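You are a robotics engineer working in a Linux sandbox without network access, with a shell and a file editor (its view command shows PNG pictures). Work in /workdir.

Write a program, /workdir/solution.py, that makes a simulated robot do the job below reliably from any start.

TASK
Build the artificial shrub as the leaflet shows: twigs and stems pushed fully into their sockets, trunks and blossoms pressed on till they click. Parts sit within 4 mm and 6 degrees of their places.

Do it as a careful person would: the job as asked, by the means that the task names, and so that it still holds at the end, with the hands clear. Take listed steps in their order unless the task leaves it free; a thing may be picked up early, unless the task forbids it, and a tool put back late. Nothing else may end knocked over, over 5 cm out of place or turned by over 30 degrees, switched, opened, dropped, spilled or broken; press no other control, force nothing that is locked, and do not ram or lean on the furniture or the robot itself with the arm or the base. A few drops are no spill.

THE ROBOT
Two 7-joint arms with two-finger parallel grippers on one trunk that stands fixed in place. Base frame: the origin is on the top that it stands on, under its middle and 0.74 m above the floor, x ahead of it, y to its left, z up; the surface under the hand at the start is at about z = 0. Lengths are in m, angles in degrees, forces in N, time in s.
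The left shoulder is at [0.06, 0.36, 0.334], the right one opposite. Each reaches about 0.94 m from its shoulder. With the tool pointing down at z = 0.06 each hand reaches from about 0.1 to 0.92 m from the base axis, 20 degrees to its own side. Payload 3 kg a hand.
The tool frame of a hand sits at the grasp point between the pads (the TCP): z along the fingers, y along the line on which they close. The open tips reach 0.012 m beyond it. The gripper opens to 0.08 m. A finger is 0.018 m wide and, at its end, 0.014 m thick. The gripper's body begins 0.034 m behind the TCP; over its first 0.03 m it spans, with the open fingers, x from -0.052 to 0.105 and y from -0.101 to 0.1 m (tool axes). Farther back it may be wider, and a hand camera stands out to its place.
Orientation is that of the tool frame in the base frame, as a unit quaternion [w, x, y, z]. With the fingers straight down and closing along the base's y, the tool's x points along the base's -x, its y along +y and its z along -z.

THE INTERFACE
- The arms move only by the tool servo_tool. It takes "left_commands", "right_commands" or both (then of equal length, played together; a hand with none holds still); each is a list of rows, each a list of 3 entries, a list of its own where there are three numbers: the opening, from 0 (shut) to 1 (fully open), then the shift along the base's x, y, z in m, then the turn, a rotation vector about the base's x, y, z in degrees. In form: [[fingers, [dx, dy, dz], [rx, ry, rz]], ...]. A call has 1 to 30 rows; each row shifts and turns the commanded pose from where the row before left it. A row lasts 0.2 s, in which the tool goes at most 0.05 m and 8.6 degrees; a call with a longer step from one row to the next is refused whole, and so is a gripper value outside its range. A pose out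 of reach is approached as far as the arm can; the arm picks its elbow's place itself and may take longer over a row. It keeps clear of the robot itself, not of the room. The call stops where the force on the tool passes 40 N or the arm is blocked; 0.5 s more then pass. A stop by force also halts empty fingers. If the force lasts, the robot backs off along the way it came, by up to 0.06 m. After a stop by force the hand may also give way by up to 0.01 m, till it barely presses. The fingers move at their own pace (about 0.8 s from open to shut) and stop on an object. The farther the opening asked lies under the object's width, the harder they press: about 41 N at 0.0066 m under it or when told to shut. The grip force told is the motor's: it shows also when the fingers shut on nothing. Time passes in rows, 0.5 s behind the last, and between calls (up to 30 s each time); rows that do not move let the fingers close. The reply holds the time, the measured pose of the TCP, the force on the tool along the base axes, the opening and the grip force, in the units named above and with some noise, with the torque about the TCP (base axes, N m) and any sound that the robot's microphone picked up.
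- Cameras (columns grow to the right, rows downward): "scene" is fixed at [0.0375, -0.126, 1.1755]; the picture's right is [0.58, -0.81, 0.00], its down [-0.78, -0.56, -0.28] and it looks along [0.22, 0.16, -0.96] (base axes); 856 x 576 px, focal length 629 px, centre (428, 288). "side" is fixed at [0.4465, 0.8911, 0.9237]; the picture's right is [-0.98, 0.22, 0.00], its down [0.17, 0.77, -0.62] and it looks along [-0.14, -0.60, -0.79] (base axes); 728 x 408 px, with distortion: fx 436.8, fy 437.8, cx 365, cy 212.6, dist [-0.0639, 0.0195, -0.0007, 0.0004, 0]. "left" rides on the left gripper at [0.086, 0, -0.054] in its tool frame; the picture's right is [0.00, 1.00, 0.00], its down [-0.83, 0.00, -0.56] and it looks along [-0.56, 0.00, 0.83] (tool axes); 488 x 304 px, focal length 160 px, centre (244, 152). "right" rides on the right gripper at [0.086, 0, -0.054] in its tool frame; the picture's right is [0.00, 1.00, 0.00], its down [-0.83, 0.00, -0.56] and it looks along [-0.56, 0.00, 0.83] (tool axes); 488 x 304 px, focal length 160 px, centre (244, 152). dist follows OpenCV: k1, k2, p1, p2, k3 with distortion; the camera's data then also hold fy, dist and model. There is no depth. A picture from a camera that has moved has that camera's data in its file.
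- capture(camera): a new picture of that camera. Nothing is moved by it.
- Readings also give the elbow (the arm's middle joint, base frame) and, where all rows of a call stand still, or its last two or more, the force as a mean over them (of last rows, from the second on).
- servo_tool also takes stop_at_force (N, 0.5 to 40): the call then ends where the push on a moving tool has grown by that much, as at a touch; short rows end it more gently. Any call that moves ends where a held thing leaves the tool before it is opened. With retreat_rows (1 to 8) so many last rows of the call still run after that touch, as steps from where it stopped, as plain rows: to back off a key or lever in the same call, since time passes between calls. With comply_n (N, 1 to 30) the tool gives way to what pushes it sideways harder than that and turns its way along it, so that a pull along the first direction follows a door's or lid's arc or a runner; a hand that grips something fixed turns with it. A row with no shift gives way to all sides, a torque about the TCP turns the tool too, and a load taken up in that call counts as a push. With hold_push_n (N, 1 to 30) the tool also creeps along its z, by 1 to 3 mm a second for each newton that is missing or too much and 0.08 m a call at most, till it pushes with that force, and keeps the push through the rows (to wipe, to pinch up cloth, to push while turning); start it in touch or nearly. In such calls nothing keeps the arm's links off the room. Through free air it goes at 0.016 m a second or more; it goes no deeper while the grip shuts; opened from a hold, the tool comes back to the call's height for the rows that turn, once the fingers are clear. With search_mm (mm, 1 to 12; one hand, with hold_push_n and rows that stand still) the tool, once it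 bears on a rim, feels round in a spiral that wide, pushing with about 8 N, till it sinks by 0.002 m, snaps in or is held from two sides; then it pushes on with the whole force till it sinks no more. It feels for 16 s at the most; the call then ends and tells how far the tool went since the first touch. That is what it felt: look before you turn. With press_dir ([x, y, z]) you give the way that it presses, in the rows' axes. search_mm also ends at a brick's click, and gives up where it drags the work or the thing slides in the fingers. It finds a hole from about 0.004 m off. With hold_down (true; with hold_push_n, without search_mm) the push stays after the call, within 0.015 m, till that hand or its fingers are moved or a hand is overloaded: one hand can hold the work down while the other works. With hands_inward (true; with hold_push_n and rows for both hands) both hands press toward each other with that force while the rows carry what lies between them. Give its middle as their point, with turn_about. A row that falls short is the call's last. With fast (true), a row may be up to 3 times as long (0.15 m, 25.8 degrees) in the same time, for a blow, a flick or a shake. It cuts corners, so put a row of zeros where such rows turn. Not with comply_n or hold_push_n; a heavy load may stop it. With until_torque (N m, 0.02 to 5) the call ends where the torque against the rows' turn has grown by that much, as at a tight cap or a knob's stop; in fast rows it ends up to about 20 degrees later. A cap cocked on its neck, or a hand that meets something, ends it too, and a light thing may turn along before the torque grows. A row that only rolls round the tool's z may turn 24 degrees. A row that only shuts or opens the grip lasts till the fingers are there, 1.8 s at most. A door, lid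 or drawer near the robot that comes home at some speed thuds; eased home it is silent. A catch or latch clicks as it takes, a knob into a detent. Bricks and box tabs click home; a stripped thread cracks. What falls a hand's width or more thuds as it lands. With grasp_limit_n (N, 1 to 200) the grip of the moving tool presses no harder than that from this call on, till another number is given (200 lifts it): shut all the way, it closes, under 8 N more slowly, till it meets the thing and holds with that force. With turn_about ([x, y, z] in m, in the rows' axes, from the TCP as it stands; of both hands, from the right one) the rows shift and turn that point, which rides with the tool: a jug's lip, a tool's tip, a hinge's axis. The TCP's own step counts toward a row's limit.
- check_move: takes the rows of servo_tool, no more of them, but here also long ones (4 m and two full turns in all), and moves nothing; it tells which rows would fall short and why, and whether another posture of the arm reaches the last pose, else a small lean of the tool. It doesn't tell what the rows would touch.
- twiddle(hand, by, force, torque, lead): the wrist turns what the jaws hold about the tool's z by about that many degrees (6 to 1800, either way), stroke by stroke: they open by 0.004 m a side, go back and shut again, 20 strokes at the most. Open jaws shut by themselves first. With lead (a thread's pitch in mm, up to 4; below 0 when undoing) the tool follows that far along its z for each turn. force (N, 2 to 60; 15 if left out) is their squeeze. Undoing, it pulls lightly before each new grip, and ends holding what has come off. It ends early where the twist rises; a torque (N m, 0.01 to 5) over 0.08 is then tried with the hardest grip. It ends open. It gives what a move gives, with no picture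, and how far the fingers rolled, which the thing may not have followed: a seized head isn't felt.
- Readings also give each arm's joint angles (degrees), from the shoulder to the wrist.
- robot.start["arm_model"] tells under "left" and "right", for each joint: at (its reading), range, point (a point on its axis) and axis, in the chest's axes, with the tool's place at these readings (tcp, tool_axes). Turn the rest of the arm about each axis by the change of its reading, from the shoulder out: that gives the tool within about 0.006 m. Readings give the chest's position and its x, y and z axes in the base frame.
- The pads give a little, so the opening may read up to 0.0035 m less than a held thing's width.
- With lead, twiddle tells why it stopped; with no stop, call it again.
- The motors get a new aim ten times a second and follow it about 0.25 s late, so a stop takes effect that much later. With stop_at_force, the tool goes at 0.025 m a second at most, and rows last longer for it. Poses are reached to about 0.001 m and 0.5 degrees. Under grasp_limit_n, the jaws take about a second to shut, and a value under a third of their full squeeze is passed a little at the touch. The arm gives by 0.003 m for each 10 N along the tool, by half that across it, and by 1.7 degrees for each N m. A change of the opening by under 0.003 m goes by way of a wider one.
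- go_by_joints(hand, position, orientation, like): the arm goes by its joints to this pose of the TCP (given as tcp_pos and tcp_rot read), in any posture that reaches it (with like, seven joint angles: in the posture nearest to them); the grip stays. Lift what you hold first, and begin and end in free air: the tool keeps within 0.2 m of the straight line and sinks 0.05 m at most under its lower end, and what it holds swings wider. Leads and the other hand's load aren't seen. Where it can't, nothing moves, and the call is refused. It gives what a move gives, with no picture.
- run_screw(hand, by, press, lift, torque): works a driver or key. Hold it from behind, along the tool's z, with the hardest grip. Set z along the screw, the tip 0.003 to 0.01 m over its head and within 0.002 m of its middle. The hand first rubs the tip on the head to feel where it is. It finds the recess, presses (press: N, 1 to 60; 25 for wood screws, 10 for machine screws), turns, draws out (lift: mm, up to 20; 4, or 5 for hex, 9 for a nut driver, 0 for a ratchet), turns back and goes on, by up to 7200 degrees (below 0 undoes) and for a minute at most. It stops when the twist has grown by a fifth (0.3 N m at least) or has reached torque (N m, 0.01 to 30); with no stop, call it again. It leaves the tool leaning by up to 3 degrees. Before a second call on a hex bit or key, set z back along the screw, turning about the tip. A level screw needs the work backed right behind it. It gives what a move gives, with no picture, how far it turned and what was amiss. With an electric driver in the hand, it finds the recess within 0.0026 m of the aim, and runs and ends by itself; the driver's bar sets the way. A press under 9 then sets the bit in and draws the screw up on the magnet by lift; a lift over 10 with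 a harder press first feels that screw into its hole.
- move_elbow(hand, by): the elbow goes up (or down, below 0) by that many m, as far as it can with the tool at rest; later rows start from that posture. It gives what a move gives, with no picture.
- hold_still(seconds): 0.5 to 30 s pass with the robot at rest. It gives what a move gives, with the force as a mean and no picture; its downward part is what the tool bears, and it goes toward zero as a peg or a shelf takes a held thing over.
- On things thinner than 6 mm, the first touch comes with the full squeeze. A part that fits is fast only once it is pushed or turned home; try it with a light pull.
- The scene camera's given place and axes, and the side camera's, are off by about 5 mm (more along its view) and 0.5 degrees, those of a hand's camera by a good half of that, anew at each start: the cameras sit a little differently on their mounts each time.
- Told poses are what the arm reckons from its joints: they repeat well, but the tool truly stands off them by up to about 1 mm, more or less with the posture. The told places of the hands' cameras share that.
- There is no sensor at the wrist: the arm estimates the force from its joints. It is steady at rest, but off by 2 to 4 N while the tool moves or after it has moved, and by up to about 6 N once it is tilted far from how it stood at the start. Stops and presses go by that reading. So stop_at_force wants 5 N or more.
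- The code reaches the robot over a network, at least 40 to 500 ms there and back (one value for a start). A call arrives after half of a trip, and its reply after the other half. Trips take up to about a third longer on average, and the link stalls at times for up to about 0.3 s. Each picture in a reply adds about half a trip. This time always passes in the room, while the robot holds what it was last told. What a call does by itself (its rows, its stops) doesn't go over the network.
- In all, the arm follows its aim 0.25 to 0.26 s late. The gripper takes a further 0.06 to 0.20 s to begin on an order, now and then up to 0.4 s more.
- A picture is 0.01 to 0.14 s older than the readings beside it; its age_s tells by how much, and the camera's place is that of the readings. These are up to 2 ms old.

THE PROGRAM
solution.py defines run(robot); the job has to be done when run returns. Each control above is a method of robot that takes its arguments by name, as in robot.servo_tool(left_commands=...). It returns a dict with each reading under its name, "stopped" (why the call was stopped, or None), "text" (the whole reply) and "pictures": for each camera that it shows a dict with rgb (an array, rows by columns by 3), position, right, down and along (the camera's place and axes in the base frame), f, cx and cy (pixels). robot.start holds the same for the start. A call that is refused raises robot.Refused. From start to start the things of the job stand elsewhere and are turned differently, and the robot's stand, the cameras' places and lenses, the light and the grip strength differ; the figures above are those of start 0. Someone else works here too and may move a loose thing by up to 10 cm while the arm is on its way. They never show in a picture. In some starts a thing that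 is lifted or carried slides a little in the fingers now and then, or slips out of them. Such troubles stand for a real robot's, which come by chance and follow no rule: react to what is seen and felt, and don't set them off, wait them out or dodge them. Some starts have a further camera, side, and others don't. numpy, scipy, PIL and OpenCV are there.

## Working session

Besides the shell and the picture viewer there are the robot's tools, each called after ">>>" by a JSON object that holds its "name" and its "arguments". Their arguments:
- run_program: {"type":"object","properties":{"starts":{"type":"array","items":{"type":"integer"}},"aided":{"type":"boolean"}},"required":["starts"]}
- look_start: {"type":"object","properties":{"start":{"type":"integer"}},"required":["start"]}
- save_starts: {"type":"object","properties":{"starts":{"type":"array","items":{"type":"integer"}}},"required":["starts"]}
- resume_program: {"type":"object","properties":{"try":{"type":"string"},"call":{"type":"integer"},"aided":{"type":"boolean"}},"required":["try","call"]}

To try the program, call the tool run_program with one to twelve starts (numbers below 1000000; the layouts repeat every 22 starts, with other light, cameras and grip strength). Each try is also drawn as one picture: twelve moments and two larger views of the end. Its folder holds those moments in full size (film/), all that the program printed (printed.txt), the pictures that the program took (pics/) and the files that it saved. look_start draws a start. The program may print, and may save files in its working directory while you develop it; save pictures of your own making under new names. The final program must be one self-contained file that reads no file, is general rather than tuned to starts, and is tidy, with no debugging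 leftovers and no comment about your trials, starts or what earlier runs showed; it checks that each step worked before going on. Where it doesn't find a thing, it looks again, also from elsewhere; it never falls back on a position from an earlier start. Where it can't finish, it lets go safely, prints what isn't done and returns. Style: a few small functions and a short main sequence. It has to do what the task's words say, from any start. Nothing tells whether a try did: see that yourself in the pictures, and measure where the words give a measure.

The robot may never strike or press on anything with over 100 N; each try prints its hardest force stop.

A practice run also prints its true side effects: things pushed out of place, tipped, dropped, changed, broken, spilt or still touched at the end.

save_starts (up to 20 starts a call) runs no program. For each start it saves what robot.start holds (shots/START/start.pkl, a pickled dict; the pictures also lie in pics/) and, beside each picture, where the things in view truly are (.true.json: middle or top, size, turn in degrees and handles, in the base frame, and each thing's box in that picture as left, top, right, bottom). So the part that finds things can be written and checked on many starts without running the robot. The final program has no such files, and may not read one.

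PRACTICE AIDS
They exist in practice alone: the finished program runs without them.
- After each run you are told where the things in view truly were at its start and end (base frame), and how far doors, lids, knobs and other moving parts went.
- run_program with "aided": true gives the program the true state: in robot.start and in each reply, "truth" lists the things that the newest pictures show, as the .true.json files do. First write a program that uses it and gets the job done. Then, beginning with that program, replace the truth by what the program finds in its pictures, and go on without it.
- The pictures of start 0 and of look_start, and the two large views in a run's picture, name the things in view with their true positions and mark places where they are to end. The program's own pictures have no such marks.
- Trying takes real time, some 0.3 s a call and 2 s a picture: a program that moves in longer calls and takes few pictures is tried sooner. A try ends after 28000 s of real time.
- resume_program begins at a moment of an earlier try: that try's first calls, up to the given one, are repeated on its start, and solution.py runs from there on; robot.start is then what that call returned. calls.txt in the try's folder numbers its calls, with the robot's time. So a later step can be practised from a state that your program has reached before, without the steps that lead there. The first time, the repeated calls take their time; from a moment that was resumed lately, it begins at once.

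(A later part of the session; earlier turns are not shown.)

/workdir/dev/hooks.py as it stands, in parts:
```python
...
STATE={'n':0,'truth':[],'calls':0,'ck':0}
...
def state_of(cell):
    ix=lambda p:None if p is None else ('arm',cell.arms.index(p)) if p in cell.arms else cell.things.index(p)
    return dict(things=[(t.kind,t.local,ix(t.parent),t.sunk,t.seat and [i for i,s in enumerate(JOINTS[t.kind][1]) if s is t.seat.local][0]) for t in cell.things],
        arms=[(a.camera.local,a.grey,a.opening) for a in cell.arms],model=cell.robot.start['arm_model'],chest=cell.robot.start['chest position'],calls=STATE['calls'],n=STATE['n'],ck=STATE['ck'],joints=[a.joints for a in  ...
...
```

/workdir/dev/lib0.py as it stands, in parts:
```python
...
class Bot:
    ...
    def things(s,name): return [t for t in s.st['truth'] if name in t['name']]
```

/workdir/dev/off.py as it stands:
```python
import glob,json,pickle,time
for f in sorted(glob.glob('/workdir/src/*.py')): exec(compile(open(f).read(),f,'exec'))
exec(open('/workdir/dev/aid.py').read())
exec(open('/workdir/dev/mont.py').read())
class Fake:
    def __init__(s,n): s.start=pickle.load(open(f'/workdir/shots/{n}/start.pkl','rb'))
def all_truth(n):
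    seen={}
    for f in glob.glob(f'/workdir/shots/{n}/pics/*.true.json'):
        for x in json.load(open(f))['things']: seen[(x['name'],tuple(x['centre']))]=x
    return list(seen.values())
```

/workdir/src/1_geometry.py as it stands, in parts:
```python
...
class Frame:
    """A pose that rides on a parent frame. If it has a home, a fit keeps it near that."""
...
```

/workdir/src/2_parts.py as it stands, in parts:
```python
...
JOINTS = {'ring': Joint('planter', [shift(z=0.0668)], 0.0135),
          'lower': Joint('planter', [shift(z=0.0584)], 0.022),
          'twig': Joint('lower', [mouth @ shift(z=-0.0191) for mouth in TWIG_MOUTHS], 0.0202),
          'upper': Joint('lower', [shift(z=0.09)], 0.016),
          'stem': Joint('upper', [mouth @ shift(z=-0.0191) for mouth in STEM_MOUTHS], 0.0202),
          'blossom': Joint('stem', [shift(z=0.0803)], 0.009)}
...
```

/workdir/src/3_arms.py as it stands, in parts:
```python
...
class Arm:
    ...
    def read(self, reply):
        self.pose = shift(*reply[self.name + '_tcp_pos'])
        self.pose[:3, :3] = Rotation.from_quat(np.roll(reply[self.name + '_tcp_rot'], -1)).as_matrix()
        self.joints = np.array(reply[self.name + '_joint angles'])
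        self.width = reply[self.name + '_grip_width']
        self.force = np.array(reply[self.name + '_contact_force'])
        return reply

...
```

```bash
cd /workdir; cat src/8_job.py; cat dev/hooks.py dev/aid.py dev/b.sh dev/sim.py
```

```text
# ---------------------------------------------------------------- handling

SQUEEZE = {'ring': 15, 'blossom': 20}
CLICK_FORCE = {'lower': 22, 'upper': 22, 'blossom': 8}
TOUCH_FORCE = 4.5
# Offsets in mm at which a joint is tried: first along the line that the hand's camera judges worst.
PROBES = (0, 0), (1.2, 0), (-1.2, 0), (0, 1.1), (0, -1.1), (2.4, 0), (-2.4, 0), (1.4, 1.6), (-1.4, -1.6), (1.4, -1.6), (-1.4, 1.6)
# How far, in mm and degrees, each thing may be off its place on the shrub, and a part off its place in the fingers.
LEEWAY = {'planter': ((1, 1, 0.01), (0.01, 0.01, 1)), 'lower': (0.15, 0.15), 'upper': (0.15, 0.15), 'stem': (0.3, 3)}
IN_HAND = (0.2, 0.2, 0.2), (0.5, 1, 1)


def look_at_loose(cell, views, thing):
    upright = thing.at()[2, 2] > 0.99 and not thing.sunk
    if settle(views, thing, cell.things, spread=((2, 2, 0.3), (0.5, 0.5, 3)) if upright else (1.5, 2)) < PLAIN:
        raise Trouble(f'the {thing.kind} is not where it was')
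    check(cell, thing, 'loose')  #dbg


def look_at_load(cell, arm):
    """A view of the load, which may have slid in the fingers or out of them."""
    view, thing = cell.snap(arm), arm.load
    before, thing.local, arm.grip.local = thing.local, arm.held(), np.eye(4)
    if arm.width < 0.003 or settle([view], thing, cell.things, spread=(2, 3)) < PLAIN:
        raise Trouble(f'the {thing.kind} is not in the fingers as it was')
    slid = twist_of(thing.local @ inverse(before))
    log('  in hand', (slid * ([1000] * 3 + [57] * 3)).round(1))  #dbg
    check(cell, thing, 'held')  #dbg
    if np.linalg.norm(slid[:3]) < 0.002 and np.linalg.norm(slid[3:]) < 0.06:
        thing.local = before
    return view


def pick_up(cell, pick):
    _, thing, arm, grasp, posture, _ = pick
    log('PICK', thing.kind, thing.at()[:3, 3].round(3), arm.name, 'tilt %.0f' % np.degrees(np.arctan2(-grasp.pose[2, 0], -grasp.pose[2, 2])), 'cost %.1f' % pick.cost, pick.seat and pick.seat.at()[:3, 2].round(1))  #dbg
    cell.park(cell.other(arm))
    arm.set_fingers(grasp.width + EXTRA_OPENING)
    thing.tried.append((arm, grasp))
    arm.travel(posture, cell.obstacles(arm))
    views = [cell.snap(arm)]
    look_at_loose(cell, views, thing)
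    arm.glide(backed(thing.at() @ grasp.pose, 0.04))
    arm.glide(thing.at() @ grasp.pose, 0.012)
    look_at_loose(cell, views + [cell.snap(arm)], thing)
    arm.set_fingers(0, grasp_limit_n=SQUEEZE.get(thing.kind, 40))
    log('  width', arm.width)  #dbg
    if abs(arm.width - grasp.width) > 0.007:
        let_go(arm)
        raise Trouble(f'the fingers did not close on the {thing.kind}')
    lifted, held = way_up(thing) @ arm.at(), inverse(arm.at()) @ thing.at()
    thing.local = shift(y=-(held @ grasp.pose)[1, 3]) @ held
    thing.parent, thing.sunk, arm.load, arm.grip.local = arm.grip, 0, thing, np.eye(4)
    arm.glide(lifted, 0.008)
    arm.glide(backed(lifted, APPROACH), 0.02)
    look_at_load(cell, arm)


def let_go(arm):
    """Open the fingers and draw the hand back."""
    if arm.load and arm.load.parent is arm.grip:
        arm.load.loosen()
    arm.load = None
    arm.set_fingers(arm.width + EXTRA_OPENING)
    arm.glide(backed(arm.at(), APPROACH), 0.015)


def push(arm, direction, distance, force_before):
    """Push on by a distance. Returns the force that resists, and whether something clicked."""
    reply = arm.servo(direction * distance, rows=int(distance / 0.0025) + 1)
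    force = max((force_before - arm.force) @ direction, 3000 * (arm.lag() @ direction))
    log('    push %.1f F %.1f lag %.1f' % (distance * 1000, (force_before - arm.force) @ direction, 1000 * arm.lag() @ direction))  #dbg
    return force, 'snap' in reply['text']


def measure(cell, views, arm, seat):
    """Find where the load and its seat are. Returns the load's pose in the seat's frame."""
    hosts = [frame for frame, _ in seat.parent.chain()]
    free = {arm.grip: IN_HAND, **{host: LEEWAY[host.kind] for host in hosts}}
    share = fit(views, [arm.load] + hosts, cell.things, free, (4, 3, 2, 2))
    offset = inverse(seat.at()) @ arm.load.at()
    log('  measured %.2f' % share, (offset[:3, 3] * 1000).round(1), 'tilt %.1f' % angle(offset[:3, 2], Z), 'grip', (twist_of(arm.grip.local) * ([1000] * 3 + [57] * 3)).round(1))  #dbg
    check(cell, arm.load, 'measured', views, seat.parent)  #dbg
    return offset


def press_home(arm, seat):
    """Push the load along its seat's axis. Tells whether it went all the way, and clicked if it should."""
    kind, inward, force_before = arm.load.kind, -seat.at()[:3, 2], arm.force
    depth = JOINTS[kind].depth

    def height():
        return (inverse(seat.at()) @ arm.load.at())[2, 3]

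    told = height() - arm.lag() @ inward
    for goal in [depth - 0.001, depth - 0.003, depth - 0.005, *np.arange(0.003, -0.012, -0.0015)]:
        force, clicked = push(arm, inward, told - goal, force_before)
        told, near_home = goal, height() < 0.004
        if clicked or force > (CLICK_FORCE.get(kind, TOUCH_FORCE) if near_home else TOUCH_FORCE) or height() < -0.004:
            break
    log('  ended at %.1f' % (height() * 1000), 'F %.1f' % force, clicked)  #dbg
    return clicked if kind in CLICK_FORCE else abs(height()) < 0.004 and force > TOUCH_FORCE


def put_in(cell, arm, seat):
    """Bring the load to its seat, line it up by sight, and push it home; feel round for the hole if it is missed."""
    thing, depth, obstacles = arm.load, JOINTS[arm.load.kind].depth, cell.obstacles(arm)
    plan = place_plan(arm, thing.kind, seat, Grasp(inverse(arm.held()), arm.width, 0), obstacles, MARGIN - 0.003)
    if not plan:
        raise Trouble(f'the {thing.kind} cannot be brought to its seat as it is held')

    def line_up(gap, probe=(0, 0)):
        pose = seat.at() @ turn(Z, plan.tag) @ shift(z=depth + gap)
        toward_camera = np.degrees(np.arctan2(*carry(inverse(pose), arm.camera.at()[:3, 3])[1::-1]))
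        arm.glide(pose @ shift(*carry(turn(Z, toward_camera), (*probe, 0)) / 1000) @ inverse(arm.held()), 0.012)

    arm.travel(plan.posture, obstacles)
    views = [look_at_load(cell, arm)]
    cell.look_at_shrub(views)
    for gap in (0.012, 0.004):
        measure(cell, views, arm, seat)
        line_up(gap)
        views.append(cell.snap(arm))
    for probe in PROBES:
        measure(cell, views, arm, seat)
        line_up(0.003, probe)
        if press_home(arm, seat):
            thing.mount(seat, plan.tag)
            let_go(arm)
            return look_at_seated(cell, [cell.snap(arm)], thing)
        arm.glide(seat.at() @ shift(z=depth + 0.005 - (inverse(seat.at()) @ thing.at())[2, 3]) @ inverse(seat.at()) @ arm.at(), 0.004)
        views = [look_at_load(cell, arm)]
    line_up(RUN_UP)
    raise Trouble(f'the {thing.kind} does not go home')


def look_at_seated(cell, views, thing):
    share = settle(views, thing, cell.things, spread=(0.5, 3))
    log('  seated %.2f' % share, (twist_of(inverse(thing.home) @ thing.local) * ([1000] * 3 + [57] * 3)).round(1))  #dbg
    check(cell, thing, 'seated')  #dbg
    if share < PLAIN or not thing.is_home():
        raise Trouble(f'the {thing.kind} is not seen in its seat')


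def set_aside(cell, arm, suits=lambda thing: True):
    """Stand the load on a free spot of the table, one that suits if there is any."""
    thing, plans = arm.load, list(itertools.islice(aside_plans(cell, arm), 12))
    if not plans:
        raise Trouble(f'there is no place to set the {thing.kind} down')
    plan = next((plan for plan in plans if suits(Thing(thing.kind, plan.tag @ arm.held()))), plans[0])
    log('ASIDE', thing.kind, (plan.tag @ arm.held())[:3, 2:].T.round(3).tolist(), len(plans))  #dbg
    arm.travel(plan.posture, cell.obstacles(arm))
    arm.glide(shift(z=0.004) @ plan.tag, 0.012)
    force_before = arm.force
    for _ in range(4):
        if push(arm, -Z, 0.0015, force_before)[0] > 2.5:
            break
    thing.tried, thing.moves = [], thing.moves + 1
    let_go(arm)
    look_at_loose(cell, [cell.snap(arm)], thing)


# ---------------------------------------------------------------- the job

SETBACKS = 12


def make_way(cell, wanted):
    """Give a part that cannot be taken straight to its seat a better place, or else a neighbour that is in the way."""
    def distance(thing):
        return min(np.linalg.norm((thing.at() - other.at())[:3, 3]) for other in wanted)

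    for thing in sorted(cell.loose(*PARTS), key=lambda thing: distance(thing) + 0.1 * thing.moves):
        if distance(thing) < 0.2 and thing.moves < 4 and (pick := easiest_pick(cell, thing)):
            pick_up(cell, pick)
            return set_aside(cell, pick.arm, lambda moved: thing not in wanted or choose(cell, [moved], TILTS[:2]))
    raise Trouble(f'no {wanted[0].kind} can be got at')


def add_part(cell, kind):
    """Put the next part of this kind on the shrub, or do what has to come before that."""
    parts = cell.loose(kind)
    if not parts:
        raise Trouble(f'no loose {kind} is to be seen')
    if kind == 'twig' and not cell.cleared:
        for thing in hemmed_in(cell):
            if thing.kind == kind:
                parts = [thing]
            elif pick := easiest_pick(cell, thing):
                pick_up(cell, pick)
                set_aside(cell, pick.arm)
        cell.cleared = len(parts) > 1
    pick = choose(cell, parts)
    if not pick:
        return make_way(cell, parts)
    pick_up(cell, pick)
    put_in(cell, pick.arm, pick.seat)


def empty_hands(cell):
    for arm in cell.arms:
        if arm.load and arm.width < 0.003:
            cell.things.remove(arm.load)
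            arm.load = None
        elif arm.load:
            set_aside(cell, arm)


def next_kind(cell):
    return next((kind for kind in PARTS if open_seats(cell.things, kind)), None)


def build(cell):
    """Go through the leaflet's steps; after a setback, look over everything anew and go on from what is there."""
    for setbacks in range(SETBACKS):
        try:
            if setbacks:
                empty_hands(cell)
                cell.find_again()
            for _ in range(30):
                checkpoint(cell)  #dbg
                if not next_kind(cell):
                    return
                add_part(cell, next_kind(cell))
        except Trouble as trouble:
            print(f'Setback: {trouble}.')


def run(robot):
    cell = restore(robot)  #dbg
    if not cell.things:  #dbg
        cell.take_stock()
    build(cell)
    for arm in cell.arms:
        cell.park(arm)
# ---- development hooks
import os, io, base64, zlib
KIND2={**KIND,**{k:k for k in('twig block','stem block','trunk block','leaflet')}}
STATE={'n':0,'truth':[],'calls':0,'ck':0}
class Counter:
    def __init__(s,robot): s.r=robot; s.start=robot.start; s.Refused=robot.Refused
    def __getattr__(s,name):
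        f=getattr(s.r,name)
        def g(**k):
            STATE['calls']+=1; rep=f(**k)
            t=extra_text(rep)
            if name!='capture' and name!='check_move' and ('heard' in t or rep.get('stopped') or 'reach' in t): log('      reply',name,t[:200])
            return rep
        return g
def keep(cell,view,reply):
    view.truth=reply.get('truth',[]); STATE['truth']=view.truth; STATE['last']=view; STATE['n']+=1; view.n=STATE['n']
def true_of(thing,truth):
    c=thing.at()[:3,3]+thing.at()[:3,2]*HEIGHT.get(thing.kind,0)/2
    t=min((t for t in truth if KIND2.get(t['name'])==thing.kind),key=lambda t:np.linalg.norm(t['centre']-c),default=None)
    return '' if not t else '%s err %s tilt %.0f/%d'%(thing.kind,((c-t['centre'])*1000).round(1),angle(thing.at()[:3,2],Z),t['tilt'])
def overlay2(v,wanted,things,centre,half=50,k=4):
    c=v.project(centre)[0]; o=np.round(np.clip(c,0,v.size)-half); M=np.array([[k,0,-k*(o[0]-.5)-.5],[0,k,-k*(o[1]-.5)-.5]])
    im=cv2.warpAffine((255*(v.image[...,::-1]/255)**.55).astype(np.uint8),M,(2*half*k,)*2,flags=cv2.INTER_CUBIC)
    for th,col,ol in v.outlines(wanted,things):
        for p in v.project(carry(th.at(v),ol[:,:3]))[0]: cv2.circle(im,tuple(((p-o)*k).astype(int)),1,(255,255,0) if th is wanted[0] else (0,255,255),-1)
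    return im
def check(cell,thing,tag,views=None,host=None):
    views=(views or [STATE['last']])[-2:]; truth=[t for v in views for t in v.truth]
    if truth: log('      ',tag,true_of(thing,truth),'|',true_of(host,truth) if host else '')
    ims=[overlay2(v,[thing]+([host] if host else []),cell.things,thing.at(v)[:3,3]+thing.at(v)[:3,2]*(.012 if host else HEIGHT[thing.kind]/2),*((50,4) if host else(100,2))) for v in views]
    cv2.imwrite('v%03d_%s.jpg'%(STATE['n'],thing.kind),np.hstack(ims))
def state_of(cell):
    ix=lambda p:None if p is None else ('arm',cell.arms.index(p)) if p in cell.arms else cell.things.index(p)
    return dict(things=[(t.kind,t.local,ix(t.parent),t.sunk,t.seat and [i for i,s in enumerate(JOINTS[t.kind][1]) if s is t.seat.local][0]) for t in cell.things],
        arms=[(a.camera.local,a.grey,a.opening) for a in cell.arms],model=cell.robot.start['arm_model'],chest=cell.robot.start['chest position'],calls=STATE['calls'],n=STATE['n'],ck=STATE['ck'],joints=[a.joints for a in cell.arms])
def checkpoint(cell):
    STATE['ck']+=1; pickle.dump(state_of(cell),open('ck%02d.pkl'%STATE['ck'],'wb')); log('CHECKPOINT',STATE['ck'],'call',STATE['calls'])
    if STATE['ck']==1: log('things',len(cell.things),'missing',cell.missing(STOCK))
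RESUME=None
def restore(robot):
    robot=Counter(robot)
    if not RESUME: return Cell(robot)
    return rebuild(robot,pickle.loads(zlib.decompress(base64.b64decode(RESUME))))
def rebuild(robot,S):
    pic=dict(position=[0,0,0],right=X,down=Y,along=Z)
    robot.start={**robot.start,'arm_model':S['model'],'chest position':S['chest'],'pictures':dict(left=pic,right=pic)}; cell=Cell(robot); STATE.update(calls=S['calls'],n=S['n'],ck=S['ck']-1)
    for a,(c,g,o) in zip(cell.arms,S['arms']): a.camera.local,a.grey,a.opening=c,g,o
    cell.things=[Thing(k,l) for k,l,*_ in S['things']]
    for t,(k,l,p,sunk,seat) in zip(cell.things,S['things']):
        t.parent=None if p is None else cell.arms[p[1]] if isinstance(p,tuple) else cell.things[p]; t.sunk=sunk
        if isinstance(p,tuple): t.parent.load=t
        if seat is not None: t.seat=Frame(JOINTS[k][1][seat],t.parent)
    return cell
# ---- development aids
import time, pickle
np.set_printoptions(precision=4,suppress=True,linewidth=200)
KIND={'green moss ring':'ring','leafy twig':'twig','flower stem':'stem','long lower trunk':'lower','short upper trunk':'upper','pink camellia blossom':'blossom','weighted white planter':'planter'}
HEIGHT={'ring':.016,'twig':.152,'stem':.089,'lower':.106,'upper':.08,'blossom':.029,'planter':.08}
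def true_things(truth):
    out=[]
    for t in truth:
        if t['name'] in KIND:
            k=KIND[t['name']]; th=Thing(k,shift(*t['centre'])@turn(Z,t['yaw'])@shift(z=-HEIGHT[k]/2)); th.t=t; out.append(th)
    return out
def true_extra(truth):
    pts=[]
    for t in truth:
        T=shift(t['centre'][0],t['centre'][1],0)@turn(Z,t['yaw'])
        if t['name']=='leaflet':
            g=np.mgrid[-.21:.211:.01,0:1.01:.03].reshape(2,-1).T
            pts.append(carry(T,np.c_[g[:,0],-.0965+.15*g[:,1],.265*g[:,1]]))
        if 'block' in t['name']:
            s=t['size']; g=np.mgrid[-s[0]/2:s[0]/2+.001:.005,-s[1]/2:s[1]/2+.001:.005].reshape(2,-1).T
            pts.append(carry(T,np.c_[g,np.full(len(g),s[2])]))
    return pts
def extra_text(rep):
    return ' | '.join(l for l in rep['text'].split('\n') if not l.startswith(('left_','right_','chest','clock','right joints','left joints')))[:300]
Thing.pose=property(lambda s:s.at())
T0=time.time()
def log(*a): print('%4.0f'%(time.time()-T0),*a,flush=True)
#!/bin/bash
# dev build; optional: run folder and checkpoint number to resume from, then extra files
cd /workdir; cat src/*.py dev/aid.py dev/hooks.py > solution.py
if [ -n "$1" ] && [ "$1" != - ]; then python3 - "$1" "$2" <<'P'
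import sys,zlib,base64,pickle
b=open('/workdir/runs/%s/ck%02d.pkl'%(sys.argv[1],int(sys.argv[2])),'rb').read()
open('/workdir/solution.py','a').write('RESUME=%r\n'%base64.b64encode(zlib.compress(b))); print('resume at call',pickle.loads(b)['calls'])
P
fi
shift; shift; [ -n "$1" ] && cat "$@" >> solution.py
python3 -c "import ast;ast.parse(open('solution.py').read())"
# kinematic stand-in: python3 dev/sim.py [-v] [-r seed] layouts...
exec(open('/workdir/dev/off.py').read())
import sys,traceback
L=load('/workdir/dev/layouts.pkl'); LOG=[]; VERB='-v' in sys.argv
def log(*a):
    LOG.append(a)
    if VERB and not str(a[0]).startswith(('    push','  measured','  in hand','  seated','  shrub','  ended','  width')): print('%4.0f'%(time.time()-T0),*a,flush=True)
def check(*a,**k): pass
checkpoint=check
def settle(*a,**k): return 1
fit=settle
class Sim:
    Refused=KeyError
    def __init__(s,n): s.start=Fake(n).start; s.hops=0; s.worst=1; s.path=0
    def reply(s,arm,q,text=''):
        T=arm.body(q)[0][0]; n=arm.name; w=arm.opening*.08 if arm.opening else s.width
        return {n+'_tcp_pos':T[:3,3],n+'_tcp_rot':np.roll(Rotation.from_matrix(T[:3,:3]).as_quat(),1),n+'_joint angles':q,n+'_grip_width':w,n+'_contact_force':0*Z,'stopped':None,'text':text}
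    def go_by_joints(s,hand,position,orientation,like):
        arm=s.cell.arms[hand=='right']; s.hops+=1; s.path+=joint_distance(arm.joints,np.array(like)); return s.reply(arm,np.array(like))
    def servo_tool(s,**k):
        arm=s.cell.arms['right_commands' in k]; q=arm.joints.copy()
        for _ in range(25):
            T=arm.body(np.vstack([q,q+np.eye(7)*.1]))[0]; f=lambda a,b:np.r_[(b-a)[:3,3],np.radians(rotation_between(a,b))*.3]
            e=f(T[0],arm.aim)
            if np.abs(e).max()<1e-5: break
            J=np.array([f(T[0],t) for t in T[1:]]).T/.1; d=J.T@np.linalg.solve(J@J.T+1e-8*np.eye(6),e); q=np.clip(q+d*min(1,8/np.abs(d).max()),arm.low-[0,0,0,0,0,35,0],arm.high)
        return s.reply(arm,q)
def press_home(arm,seat):
    arm.servo(-seat.at()[:3,2]*(inverse(seat.at())@arm.load.at())[2,3]); return True
def push(arm,d,dist,f): arm.servo(d*dist); return 3*(arm.load.cloud()[:,2].min()<.0005),False
_pick=pick_up
def pick_up(cell,pick): cell.robot.width=pick.grasp.width; _pick(cell,pick)
Cell.snap=lambda s,a:None
Cell.find_again=lambda s:None
def world(n,seed=None):
    r=Sim(n); cell=r.cell=Cell(r); cell.things=[Thing(k,p.copy()) for k,p in L[n]]
    for a in cell.arms: a.joints=PARK.copy(); a.aim=a.pose=a.body(PARK)[0][0]
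    if seed:
        g=np.random.default_rng(seed*100+n)
        for t in cell.loose(*PARTS):
            if abs(t.local[2,3])>.004 or t.local[2,2]<.99: continue
            tree=cKDTree(np.vstack([o.cloud() for o in cell.things if o is not t])[:,:2]); old=t.local
            for _ in range(50):
                t.local=shift(*g.uniform(-.07,.07,2))@old@turn(Z,g.uniform(0,360)); p=t.local[:2,3]
                if tree.query(t.cloud()[:,:2])[0].min()>.025 and .04<p[0]<.6 and min(np.linalg.norm(p-c) for c in((.04,.36),(.04,-.36),(-.03,0)))>.13: break
            else: t.local=old
    return cell
def job(n,seed=None):
    global SETBACKS
    SETBACKS=3; cell=world(n,seed); t0=time.time(); LOG.clear(); build(cell)
    try:
        for a in cell.arms: cell.park(a)
    except Trouble as t: print('PARK',t)
    out=[('%s%s%s'%(a[1][:2],a[3][0].upper(),a[4][5:]) if a[0]=='PICK' else '>aside' if a[0]=='ASIDE' else '(r%d)'%a[1]) for a in LOG if a[0] in('PICK','ASIDE','  route')]
    print(n,'FAIL' if next_kind(cell) else 'ok','%.0fs hops %d path %.0f'%(time.time()-t0,cell.robot.hops,cell.robot.path),*out,flush=True)
if __name__=='__main__':
    args=[a for a in sys.argv[1:] if a!='-v']; seed=None
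    if args[0]=='-r': seed=int(args[1]); args=args[2:]
    for n in args: job(int(n),seed)
```

```bash
cd /workdir; python3 - <<'P'
s=open('dev/hooks.py').read()
a=s.index('def state_of'); b=s.index('def checkpoint')
s=s[:a]+'''def state_of(cell):
    grips=[a.grip for a in cell.arms]
    ix=lambda p:None if p is None else ('arm',grips.index(p)) if p in grips else cell.things.index(p)
    return dict(things=[(t.kind,t.local,ix(t.parent),t.sunk,t.seat and [i for i,s in enumerate(JOINTS[t.kind][1]) if s is t.seat.local][0],t.home,t.moves) for t in cell.things],cleared=cell.cleared,
        arms=[(a.camera.local,a.grey,a.opening) for a in cell.arms],model=cell.robot.start['arm_model'],chest=cell.robot.start['chest position'],calls=STATE['calls'],n=STATE['n'],ck=STATE['ck'],joints=[a.joints for a in cell.arms])
'''+s[b:]
a=s.index('    for t,(k,l,p,sunk,seat) in zip')
s=s[:a]+'''    cell.cleared=S['cleared']
    for t,(k,l,p,sunk,seat,home,moves) in zip(cell.things,S['things']):
        t.parent=None if p is None else cell.arms[p[1]].grip if isinstance(p,tuple) else cell.things[p]; t.sunk,t.home,t.moves=sunk,home,moves
        if isinstance(p,tuple): cell.arms[p[1]].load=t
        if seat is not None: t.seat=Frame(JOINTS[k][1][seat],t.parent)
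    return cell
'''
open('dev/hooks.py','w').write(s)
P
cat dev/off.py; bash dev/b.sh - -; export OMP_NUM_THREADS=1 OPENBLAS_NUM_THREADS=1
nohup python3 dev/sim.py 5 6 7 8 9 10 > tmp/simA.txt 2>&1 &
nohup python3 dev/sim.py 15 16 17 18 19 20 21 > tmp/simB.txt 2>&1 &
```

```text
import glob,json,pickle,time
for f in sorted(glob.glob('/workdir/src/*.py')): exec(compile(open(f).read(),f,'exec'))
exec(open('/workdir/dev/aid.py').read())
exec(open('/workdir/dev/mont.py').read())
class Fake:
    def __init__(s,n): s.start=pickle.load(open(f'/workdir/shots/{n}/start.pkl','rb'))
def all_truth(n):
    seen={}
    for f in glob.glob(f'/workdir/shots/{n}/pics/*.true.json'):
        for x in json.load(open(f))['things']: seen[(x['name'],tuple(x['centre']))]=x
    return list(seen.values())
```

View /workdir/start0/pics/000_scene.png

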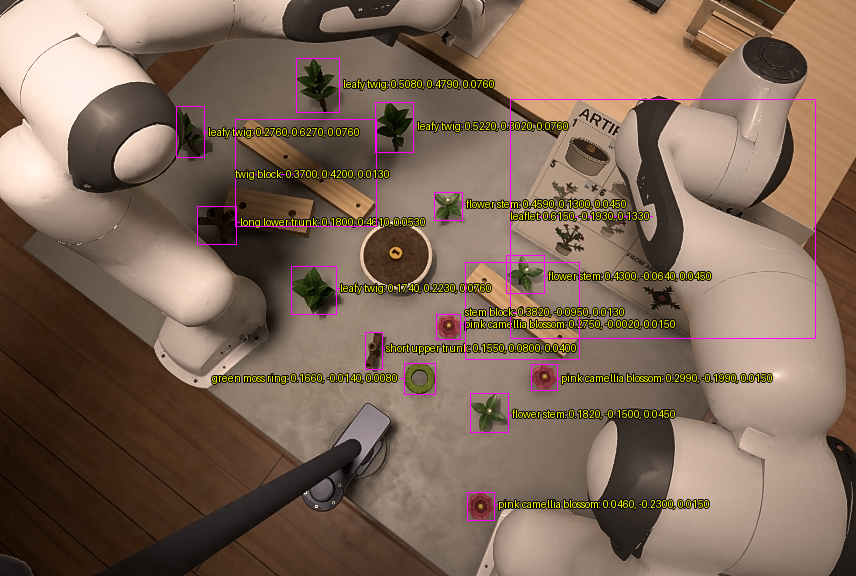

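>>> {"name": "run_program", "arguments": {"starts": [0,1,2,3], "aided": true}}

```text
start 0: the program ran to its end; ended at 1231 s after 818 calls; force stops 1, the hardest at 40 N; side effects: fc twig2 on the floor; fc twig1 is still touched; picture: runs/030_start0/film.png
truly, at the start (base frame, m): green moss ring middle [0.166, -0.014, 0.008], turned -78.0 degrees; leafy twig middle [0.276, 0.627, 0.076], turned 117.0 degrees; leafy twig middle [0.508, 0.479, 0.076], turned -49.0 degrees; leafy twig middle [0.174, 0.223, 0.076], turned -148.0 degrees; leafy twig middle [0.522, 0.302, 0.076], turned -122.0 degrees; flower stem middle [0.459, 0.13, 0.045], turned -5.0 degrees; flower stem middle [0.43, -0.064, 0.045], turned -137.0 degrees; flower stem middle [0.182, -0.15, 0.045], turned -169.0 degrees; long lower trunk middle [0.18, 0.461, 0.053], turned -130.0 degrees; short upper trunk middle [0.155, 0.08, 0.04], turned 21.0 degrees; pink camellia blossom middle [0.275, -0.002, 0.015], turned -133.0 degrees; pink camellia blossom middle [0.299, -0.199, 0.015], turned 135.0 degrees; pink camellia blossom middle [0.046, -0.23, 0.015], turned 132.0 degrees; leaflet middle [0.615, -0.193, 0.133], turned -88.0 degrees; stem block middle [0.382, -0.095, 0.013], turned -93.0 degrees; twig block middle [0.37, 0.42, 0.013], turned -90.0 degrees
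truly, at the end (base frame, m): green moss ring middle [0.348, 0.141, 0.074], turned -139.0 degrees; leafy twig middle [0.276, 0.627, 0.076], turned 117.0 degrees; leafy twig middle [0.14, 0.815, 0.446], turned -10.0 degrees; leafy twig middle [0.205, 0.507, -0.717], turned 1.0 degrees; leafy twig middle [0.523, 0.273, 0.076], turned -32.0 degrees; flower stem middle [0.605, 0.126, 0.017], turned 16.0 degrees; flower stem middle [0.43, -0.064, 0.045], turned -137.0 degrees; flower stem middle [0.182, -0.15, 0.045], turned -169.0 degrees; long lower trunk middle [0.571, 0.168, 0.033], turned -17.0 degrees; short upper trunk middle [0.155, 0.08, 0.04], turned 21.0 degrees; pink camellia blossom middle [0.275, -0.002, 0.015], turned -133.0 degrees; pink camellia blossom middle [0.299, -0.199, 0.015], turned 135.0 degrees; pink camellia blossom middle [0.046, -0.23, 0.015], turned 132.0 degrees
.2
1059     push 1.5 F -0.4 lag 0.1
1061     settle twig [0.8]
1061        loose twig err [ 1.6  0.  -1.6] tilt 1/0 | 
1091     settle planter [0.04]
1091     settle twig [0.85]
1092     settle twig [0.86]
1092     settle stem [0.83]
1092     settle stem [0.8]
1092     settle twig [0.83]
1092     settle blossom [0.82]
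1092     settle blossom [0.8]
1092     settle blossom [0.77]
1092     settle upper [0.83]
1092     settle stem block [0.83]
1092     settle twig block [0.94]
1093     settle trunk block [0.84]
1093     settle stem [0.55 0.55 0.55 0.55 0.54]
1097 CHECKPOINT 12 call 731
1111 PICK twig [0.524 0.271 0.001] right tilt 15 cost -0.1 [-0.8 -0.   0.6]
1120     settle twig [0.78]
1120        loose twig err [ 0.4 -0.6  0.7] tilt 0/0 | 
1122     settle twig [0.72]
1122        loose twig err [ 0.4 -0.5  0.6] tilt 0/0 | 
1123   width 0.0234
1125     settle twig [0.71]
1125   in hand [-0.2 -0.2  0.1 -0.3  0.1  0. ]
1125        held twig err [ 0.5 -0.7  0.7] tilt 0/0 | 
1136     settle twig [0.72]
1136   in hand [ 0.1 -0.1 -0.7 -0.5  0.   0. ]
1136        held twig err [-0.3  0.1  1. ] tilt 51/51 | 
1136   shrub 0.04
Setback: the planter is not where it was.
1137 ASIDE twig [[-0.0, -0.0, 1.0], [0.52, 0.275, 0.0]] 12
1141   route 108
1152     push 1.5 F 0.2 lag 0.3
1153     push 1.5 F -0.2 lag 0.5
1153     push 1.5 F 0.0 lag -0.2
1154     push 1.5 F -0.4 lag 0.3
1156     settle twig [0.79]
1156        loose twig err [ 0.9  0.8 -1.4] tilt 0/0 | 
1188     settle planter [0.04]
1188     settle twig [0.85]
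1189     settle twig [0.84]
1189     settle stem [0.82]
1189     settle stem [0.75]
1189     settle twig [0.77]
1189     settle blossom [0.8]
1189     settle blossom [0.81]
1189     settle blossom [0.8]
1189     settle upper [0.83]
1189     settle stem block [0.87]
1189     settle twig block [0.94]
1189     settle trunk block [0.85]
1190     settle stem [0.56]
1193 CHECKPOINT 13 call 797
1204 PICK twig [0.521 0.435 0.001] left tilt -15 cost 0.1 [-0.1  0.9  0.5]
1215     settle twig [0.83]
1215        loose twig err [-0.   0.1  0.9] tilt 0/0 | 
1216     settle twig [0.8]
1216        loose twig err [-0.1 -0.4  0.8] tilt 0/0 | 
1217   width 0.0238
1219     settle twig [0.79]
1219   in hand [ 0.4 -0.4 -0.2  0.1 -0.2 -0.1]
1219        held twig err [ 0.1 -0.2  1.3] tilt 0/0 | 
1230     settle twig [0.72]
1230   in hand [ 0.4 -0.3 -0.7 -0.  -0.3  0. ]
1230        held twig err [-0.6  0.6  0.3] tilt 62/62 | 
1230   shrub 0.08
Setback: the planter is not where it was.

start 1: the program ran to its end; ended at 1078 s after 685 calls; force stops 0; side effects: none; picture: runs/030_start1/film.png
truly, at the start (base frame, m): green moss ring middle [0.411, -0.361, 0.008], turned -75.0 degrees; leafy twig middle [0.51, 0.523, 0.076], turned 26.0 degrees; leafy twig middle [0.214, 0.491, 0.076], turned -180.0 degrees; leafy twig middle [0.41, 0.397, 0.076], turned -13.0 degrees; leafy twig middle [0.369, 0.233, 0.086], turned -44.0 degrees; flower stem middle [0.251, -0.184, 0.045], turned 26.0 degrees; flower stem middle [0.247, -0.024, 0.045], turned -174.0 degrees; flower stem middle [0.403, -0.184, 0.045], turned -176.0 degrees; long lower trunk middle [0.155, 0.214, 0.053], turned -130.0 degrees; short upper trunk middle [0.149, 0.075, 0.04], turned 23.0 degrees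; pink camellia blossom middle [0.155, -0.216, 0.015], turned -131.0 degrees; pink camellia blossom middle [0.456, 0.061, 0.015], turned 101.0 degrees; pink camellia blossom middle [0.31, -0.294, 0.015], turned 2.0 degrees; leaflet middle [0.613, -0.264, 0.133], turned -89.0 degrees; stem block middle [0.36, -0.112, 0.013], turned -82.0 degrees; twig block middle [0.368, 0.371, 0.013], turned -89.0 degrees
truly, at the end (base frame, m): green moss ring middle [0.32, 0.1, 0.074], turned -18.0 degrees; leafy twig middle [0.318, 0.186, 0.136], turned -64.0 degrees; leafy twig middle [0.397, 0.101, 0.179], turned 70.0 degrees; leafy twig middle [0.243, 0.098, 0.179], turned 113.0 degrees; leafy twig middle [0.323, 0.014, 0.137], turned 2.0 degrees; flower stem middle [0.319, 0.149, 0.214], turned 44.0 degrees; flower stem middle [0.32, 0.1, 0.253], turned -119.0 degrees; flower stem middle [0.321, 0.051, 0.214], turned 180.0 degrees; long lower trunk middle [0.32, 0.1, 0.111], turned -89.0 degrees; short upper trunk middle [0.32, 0.1, 0.188], turned -89.0 degrees; pink camellia blossom middle [0.322, 0.012, 0.246], turned -51.0 degrees; pink camellia blossom middle [0.32, 0.1, 0.303], turned 117.0 degrees; pink camellia blossom middle [0.319, 0.188, 0.246], turned -74.0 degrees
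t 50/49 | stem err [ 0.2 -0.9  1.1] tilt 49/50
 925   measured 0.63 [-0.1  0.5 21.9] tilt 1.3 grip [-0.   0.  -0.3  0.2 -0.6  0. ]
 925        measured blossom err [ 0.1 -0.6  0.9] tilt 49/48 | stem err [ 0.2 -0.9  0.8] tilt 50/50
 928   measured 0.65 [-0.5 -0.2 13.7] tilt 0.6 grip [ 0.   0.  -0.3  0.3 -0.9 -0.1]
 928        measured blossom err [-0.3 -0.8  0.6] tilt 50/50 | stem err [ 0.2 -0.6  0.7] tilt 50/50
 930     push 4.0 F 1.4 lag 0.7
 931     push 2.0 F 1.0 lag 0.1
 932     push 2.0 F 1.3 lag 0.4
 933     push 1.0 F 1.1 lag -0.1
 934     push 1.5 F 1.6 lag 0.1
 935       reply servo_tool heard: snap
 935     push 1.5 F 1.5 lag 0.7
 935   ended at 0.6 F 2.1 True
 937     settle blossom [0.53 0.53 0.53 0.55]
 937   seated 0.55 [-0.1  0.   0.1 -1.1  0.7  0.9]
 937        seated blossom err [-0.1 -0.4  0.7] tilt 51/51 | 
 937 CHECKPOINT 16 call 646
 939 PICK blossom [0.456 0.061 0.001] right tilt 15 cost 0.4 [0. 0. 1.]
 950     settle blossom [0.48 0.48 0.49 0.5  0.51]
 950        loose blossom err [ 0.3 -0.2  0.2] tilt 2/0 | 
 952     settle blossom [0.47 0.48 0.48 0.48 0.5 ]
 952        loose blossom err [ 0.1  0.3 -0.5] tilt 1/0 | 
 954   width 0.0439
 956     settle blossom [0.54 0.55]
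 956   in hand [ 1.6 -0.5 -1.1 -1.4  0.6 -0.6]
 956        held blossom err [ 1.2 -0.3  1.4] tilt 2/0 | 
 961     settle blossom [0.5  0.48 0.54 0.53 0.51]
 961   in hand [-2.5  0.2  0.9  1.3 -2.  -0.7]
 961        held blossom err [-1.   0.4  1.1] tilt 2/2 | 
 961   shrub 0.60
 962   measured 0.66 [-1.4 -3.6 39.3] tilt 2.1 grip [ 0.  -0.   0.  -0.   0.1 -0.1]
 962        measured blossom err [-1.2  0.2  1. ] tilt 2/2 | stem err [ 0.1 -1.1  0.4] tilt 0/0
 964   measured 0.66 [ 0.7 -0.  20.9] tilt 0.4 grip [-0.   0.   0.  -0.   0.1 -0. ]
 964        measured blossom err [-0.6  0.9  0.6] tilt 1/1 | stem err [ 0.8 -0.5  0.4] tilt 1/0
 966   measured 0.69 [ 0.5 -0.2 12.7] tilt 0.5 grip [-0.   0.   0.1  0.   0.1 -0.2]
 966        measured blossom err [-0.8  0.6  0.4] tilt 1/1 | stem err [ 0.7 -0.4  0.4] tilt 1/0
 968     push 4.0 F 0.7 lag 0.2
 969     push 2.0 F 0.5 lag -0.1
 970     push 2.0 F 0.2 lag 0.2
 971     push 1.0 F 0.5 lag -0.1
 972     push 1.5 F 0.0 lag 0.4
 973     push 1.5 F 0.2 lag 0.1
 974       reply servo_tool heard: snap
 974     push 1.5 F 0.5 lag 1.0
 974   ended at -0.5 F 3.1 True
 977     settle blossom [0.6]
 977   seated 0.60 [-0.   0.1  0.1 -1.3 -0.3  0.2]
 977        seated blossom err [ 0.8 -0.4  0.8] tilt 1/0 | 
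 977 CHECKPOINT 17 call 682

start 2: the program ran to its end; ended at 928 s after 662 calls; force stops 0; side effects: none; picture: runs/030_start2/film.png
truly, at the start (base frame, m): green moss ring middle [0.399, -0.625, 0.008], turned 55.0 degrees; leafy twig middle [0.49, 0.353, 0.076], turned 171.0 degrees; leafy twig middle [0.505, 0.184, 0.076], turned -153.0 degrees; leafy twig middle [0.36, 0.063, 0.086], turned -45.0 degrees; leafy twig middle [0.469, -0.101, 0.076], turned 96.0 degrees; flower stem middle [0.442, -0.505, 0.045], turned -177.0 degrees; flower stem middle [0.146, -0.214, 0.045], turned 34.0 degrees; flower stem middle [0.203, -0.399, 0.045], turned -44.0 degrees; long lower trunk middle [0.12, 0.163, 0.053], turned -130.0 degrees; short upper trunk middle [0.152, -0.119, 0.04], turned -33.0 degrees; pink camellia blossom middle [0.157, -0.027, 0.015], turned -27.0 degrees; pink camellia blossom middle [0.449, -0.408, 0.015], turned 6.0 degrees; pink camellia blossom middle [0.222, -0.579, 0.015], turned 19.0 degrees; stem block middle [0.36, -0.39, 0.013], turned -90.0 degrees; weighted white planter middle [0.32, -0.15, 0.04], turned -90.0 degrees; leaflet middle [0.599, -0.435, 0.133], turned -89.0 degrees
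truly, at the end (base frame, m): green moss ring middle [0.32, -0.15, 0.074], turned 76.0 degrees; leafy twig middle [0.397, -0.148, 0.179], turned 111.0 degrees; leafy twig middle [0.243, -0.151, 0.179], turned -68.0 degrees; leafy twig middle [0.318, -0.064, 0.136], turned -15.0 degrees; leafy twig middle [0.322, -0.236, 0.136], turned 34.0 degrees; flower stem middle [0.32, -0.15, 0.253], turned -105.0 degrees; flower stem middle [0.321, -0.199, 0.214], turned 108.0 degrees; flower stem middle [0.319, -0.101, 0.214], turned -43.0 degrees; long lower trunk middle [0.32, -0.15, 0.111], turned -89.0 degrees; short upper trunk middle [0.32, -0.15, 0.188], turned 91.0 degrees; pink camellia blossom middle [0.321, -0.238, 0.246], turned -51.0 degrees; pink camellia blossom middle [0.318, -0.062, 0.246], turned 129.0 degrees; pink camellia blossom middle [0.32, -0.15, 0.303], turned 124.0 degrees
 tilt 50/50 | stem err [0.6 1.  0.7] tilt 50/51
 887   measured 0.65 [-0.1 -0.3 20.9] tilt 0.2 grip [ 0.   0.  -0.   0.2  0.2  0. ]
 887        measured blossom err [0.9 1.3 1.4] tilt 50/50 | stem err [0.6 0.8 0.6] tilt 50/51
 889   measured 0.65 [-0.1  0.2 12.9] tilt 0.1 grip [ 0.   0.  -0.   0.3  0.2 -0. ]
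 889        measured blossom err [0.5 0.5 0.9] tilt 50/50 | stem err [0.7 0.8 0.7] tilt 50/51
 891     push 4.1 F 0.2 lag -0.0
 892     push 2.0 F -0.1 lag -0.1
 893     push 2.0 F -0.1 lag 0.7
 894     push 1.0 F -0.1 lag 0.2
 895     push 1.5 F -0.4 lag 0.1
 896       reply servo_tool heard: snap
 896     push 1.5 F 0.4 lag 0.6
 896   ended at 0.5 F 1.7 True
 899     settle blossom [0.53 0.55 0.54 0.5  0.53]
 899   seated 0.55 [ 0.  -0.6  0.5 -1.2  0.4  0.6]
 899        seated blossom err [0.8 1.  1. ] tilt 50/51 | 
 899 CHECKPOINT 14 call 630
 900 PICK blossom [ 0.223 -0.58  -0.003] right tilt -15 cost 0.7 [-0. -0.  1.]
 903   route 90
 907     settle blossom [0.42 0.47 0.44 0.44 0.44]
 907        loose blossom err [ 1.3 -2.8 -3. ] tilt 1/0 | 
 909     settle blossom [0.41 0.44 0.44 0.44 0.44]
 909        loose blossom err [ 1.  -2.6 -1.4] tilt 2/0 | 
 911   width 0.0443
 913     settle blossom [0.43 0.45 0.46 0.46 0.45]
 913   in hand [ 1.3 -0.6 -1.4 -3.6 -1.8  6.1]
 913        held blossom err [ 1.2 -1.8  0.5] tilt 2/0 | 
 919     settle blossom [0.44 0.44 0.46 0.44 0.45]
 919   in hand [ 0.6  0.1 -0.3 -0.1 -0.1 -1.3]
 919        held blossom err [1.3 0.7 1.8] tilt 0/2 | 
 920   shrub 0.63
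 920   measured 0.58 [-0.3 -0.2 38.6] tilt 1.2 grip [ 0.   0.1  0.  -0.1 -0.4 -0.3]
 920        measured blossom err [1.3 1.  1.4] tilt 1/2 | stem err [2.  0.6 0.5] tilt 1/0
 922   measured 0.58 [-0.3  0.2 20.9] tilt 0.6 grip [ 0.1  0.1 -0.  -0.1 -0.6 -0.7]
 922        measured blossom err [1.4 1.1 0.7] tilt 1/3 | stem err [1.9 0.8 0.5] tilt 1/0
 923   measured 0.56 [ 0.4  0.5 13.3] tilt 0.3 grip [ 0.   0.1 -0.1 -0.3 -0.6 -0.8]
 923        measured blossom err [1.6 0.9 1.1] tilt 1/3 | stem err [1.6 0.9 0.6] tilt 1/0
 925     push 4.0 F 0.6 lag 0.1
 926     push 2.0 F -0.1 lag -0.1
 927     push 2.0 F 0.2 lag -0.1
 928     push 1.0 F 0.5 lag -0.2
 928     push 1.5 F 0.6 lag 0.3
 930       reply servo_tool heard: snap
 930     push 1.5 F 1.1 lag 0.5
 930   ended at 0.5 F 1.6 True
 932     settle blossom [0.5  0.5  0.5  0.48 0.5 ]
 932   seated 0.50 [ 0.3  0.3  0.  -0.3 -0.6  1.8]
 932        seated blossom err [1.4 0.3 0.9] tilt 0/0 | 
 932 CHECKPOINT 15 call 660

start 3: the program ran to its end; ended at 972 s after 617 calls; force stops 0; side effects: none; picture: runs/030_start3/film.png
truly, at the start (base frame, m): green moss ring middle [0.275, -0.426, 0.008], turned 79.0 degrees; leafy twig middle [0.377, 0.462, 0.076], turned -50.0 degrees; leafy twig middle [0.352, 0.246, 0.086], turned -51.0 degrees; leafy twig middle [0.462, 0.122, 0.076], turned -90.0 degrees; leafy twig middle [0.144, 0.024, 0.076], turned 60.0 degrees; flower stem middle [0.267, -0.255, 0.045], turned 129.0 degrees; flower stem middle [0.073, -0.206, 0.045], turned -151.0 degrees; flower stem middle [0.368, -0.452, 0.045], turned 173.0 degrees; long lower trunk middle [0.073, 0.218, 0.053], turned -115.0 degrees; short upper trunk middle [0.44, -0.012, 0.04], turned 26.0 degrees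; pink camellia blossom middle [0.464, -0.127, 0.015], turned -38.0 degrees; pink camellia blossom middle [0.175, -0.142, 0.015], turned 171.0 degrees; pink camellia blossom middle [0.197, -0.532, 0.015], turned 74.0 degrees; leaflet middle [0.599, -0.411, 0.133], turned -98.0 degrees; stem block middle [0.386, -0.32, 0.013], turned -104.0 degrees; weighted white planter middle [0.32, -0.05, 0.04], turned -90.0 degrees
truly, at the end (base frame, m): green moss ring middle [0.319, -0.05, 0.074], turned 148.0 degrees; leafy twig middle [0.242, -0.05, 0.179], turned -111.0 degrees; leafy twig middle [0.319, 0.036, 0.136], turned 5.0 degrees; leafy twig middle [0.32, -0.136, 0.136], turned 147.0 degrees; leafy twig middle [0.397, -0.051, 0.179], turned 49.0 degrees; flower stem middle [0.319, -0.099, 0.214], turned 80.0 degrees; flower stem middle [0.319, -0.05, 0.253], turned -120.0 degrees; flower stem middle [0.32, -0.001, 0.214], turned 172.0 degrees; long lower trunk middle [0.32, -0.05, 0.111], turned 90.0 degrees; short upper trunk middle [0.32, -0.05, 0.188], turned -90.0 degrees; pink camellia blossom middle [0.319, -0.138, 0.246], turned -21.0 degrees; pink camellia blossom middle [0.321, 0.038, 0.246], turned -84.0 degrees; pink camellia blossom middle [0.319, -0.05, 0.303], turned -171.0 degrees
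 -0.  -0.  -0.2  0.3  0.6]
 904        held blossom err [ 2.1 -2.   1.3] tilt 50/48 | 
 904   measured 0.63 [-0.8  1.  13.9] tilt 0.2 grip [-0.  -0.   0.   0.   0.4  0.1]
 904        measured blossom err [ 2.1 -1.9  1.1] tilt 50/48 | stem err [-0.2  0.2  0.7] tilt 50/51
 906     push 4.0 F 1.2 lag 0.7
 907     push 2.0 F 0.4 lag 0.1
 908     push 2.0 F 0.8 lag 0.5
 909     push 1.0 F 0.7 lag 0.1
 910     push 1.5 F 0.2 lag 0.2
 912     push 1.5 F 0.5 lag 0.6
 913     push 1.5 F 2.0 lag 0.4
 914       reply servo_tool heard: snap
 914     push 1.5 F 4.1 lag 1.0
 914   ended at -1.9 F 4.1 True
 917     settle blossom [0.49 0.51 0.49 0.5  0.47]
 917   seated 0.51 [-0.3 -0.4  0.1  1.2 -1.   1.2]
 917        seated blossom err [0.9 0.2 0.5] tilt 52/51 | 
 917 CHECKPOINT 13 call 582
 919 PICK blossom [ 0.198 -0.531  0.002] right tilt -15 cost 1.4 [ 0. -0.  1.]
 926     settle blossom [0.39 0.38 0.38 0.4  0.41]
 926        loose blossom err [-0.2  1.2  1.2] tilt 1/0 | 
 928     settle blossom [0.4  0.39 0.39 0.4  0.4 ]
 928        loose blossom err [-0.4  1.3  1.3] tilt 1/0 | 
 929   width 0.044
 932     settle blossom [0.47 0.47 0.46 0.48 0.46]
 932   in hand [-3.  -0.4  1.6  1.7 -0.9 -1.4]
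 932        held blossom err [ 0.3 -1.8 -1.3] tilt 3/0 | 
 938     settle blossom [0.4  0.42 0.42 0.41 0.4 ]
 938   in hand [-0.1  0.2  0.  -0.7  0.8  2.5]
 938        held blossom err [ 1.2  0.8 -0.3] tilt 1/4 | 
 938   shrub 0.47
 938   measured 0.58 [ 0.4  0.7 39.1] tilt 0.6 grip [-0.   0.  -0.  -0.1  0.6 -0.1]
 938        measured blossom err [ 1.1  0.8 -0.1] tilt 1/4 | stem err [ 0.  -0.2  0.5] tilt 0/0
 940   measured 0.56 [ 0.4  0.3 21. ] tilt 0.2 grip [-0.1  0.   0.  -0.   0.7  0.1]
 940        measured blossom err [ 1.6  1.2 -0.2] tilt 0/3 | stem err [-0.  -0.1  0.4] tilt 1/0
 942   measured 0.57 [ 0.3  0.4 13. ] tilt 0.2 grip [-0.1  0.   0.  -0.   0.7  0.2]
 942        measured blossom err [ 1.6  0.3 -0.2] tilt 0/3 | stem err [-0.  -0.1  0.5] tilt 0/0
 944     push 4.0 F -1.0 lag 0.4
 945     push 2.0 F -2.5 lag 0.3
 946     push 2.0 F -2.2 lag -0.4
 947     push 1.0 F -2.6 lag 0.7
 948     push 1.5 F -1.9 lag -0.1
 949     push 1.5 F -2.5 lag 0.2
 952     push 1.5 F -1.2 lag 0.4
 953       reply servo_tool heard: snap
 953     push 1.5 F 2.4 lag 1.3
 953   ended at -1.6 F 4.0 True
 956     settle blossom [0.49 0.51 0.49 0.48 0.49]
 956   seated 0.51 [ 0.2 -0.3  0.2  1.1  1.4  1.5]
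 956        seated blossom err [0.5 0.  1. ] tilt 1/0 | 
 956 CHECKPOINT 14 call 615
```

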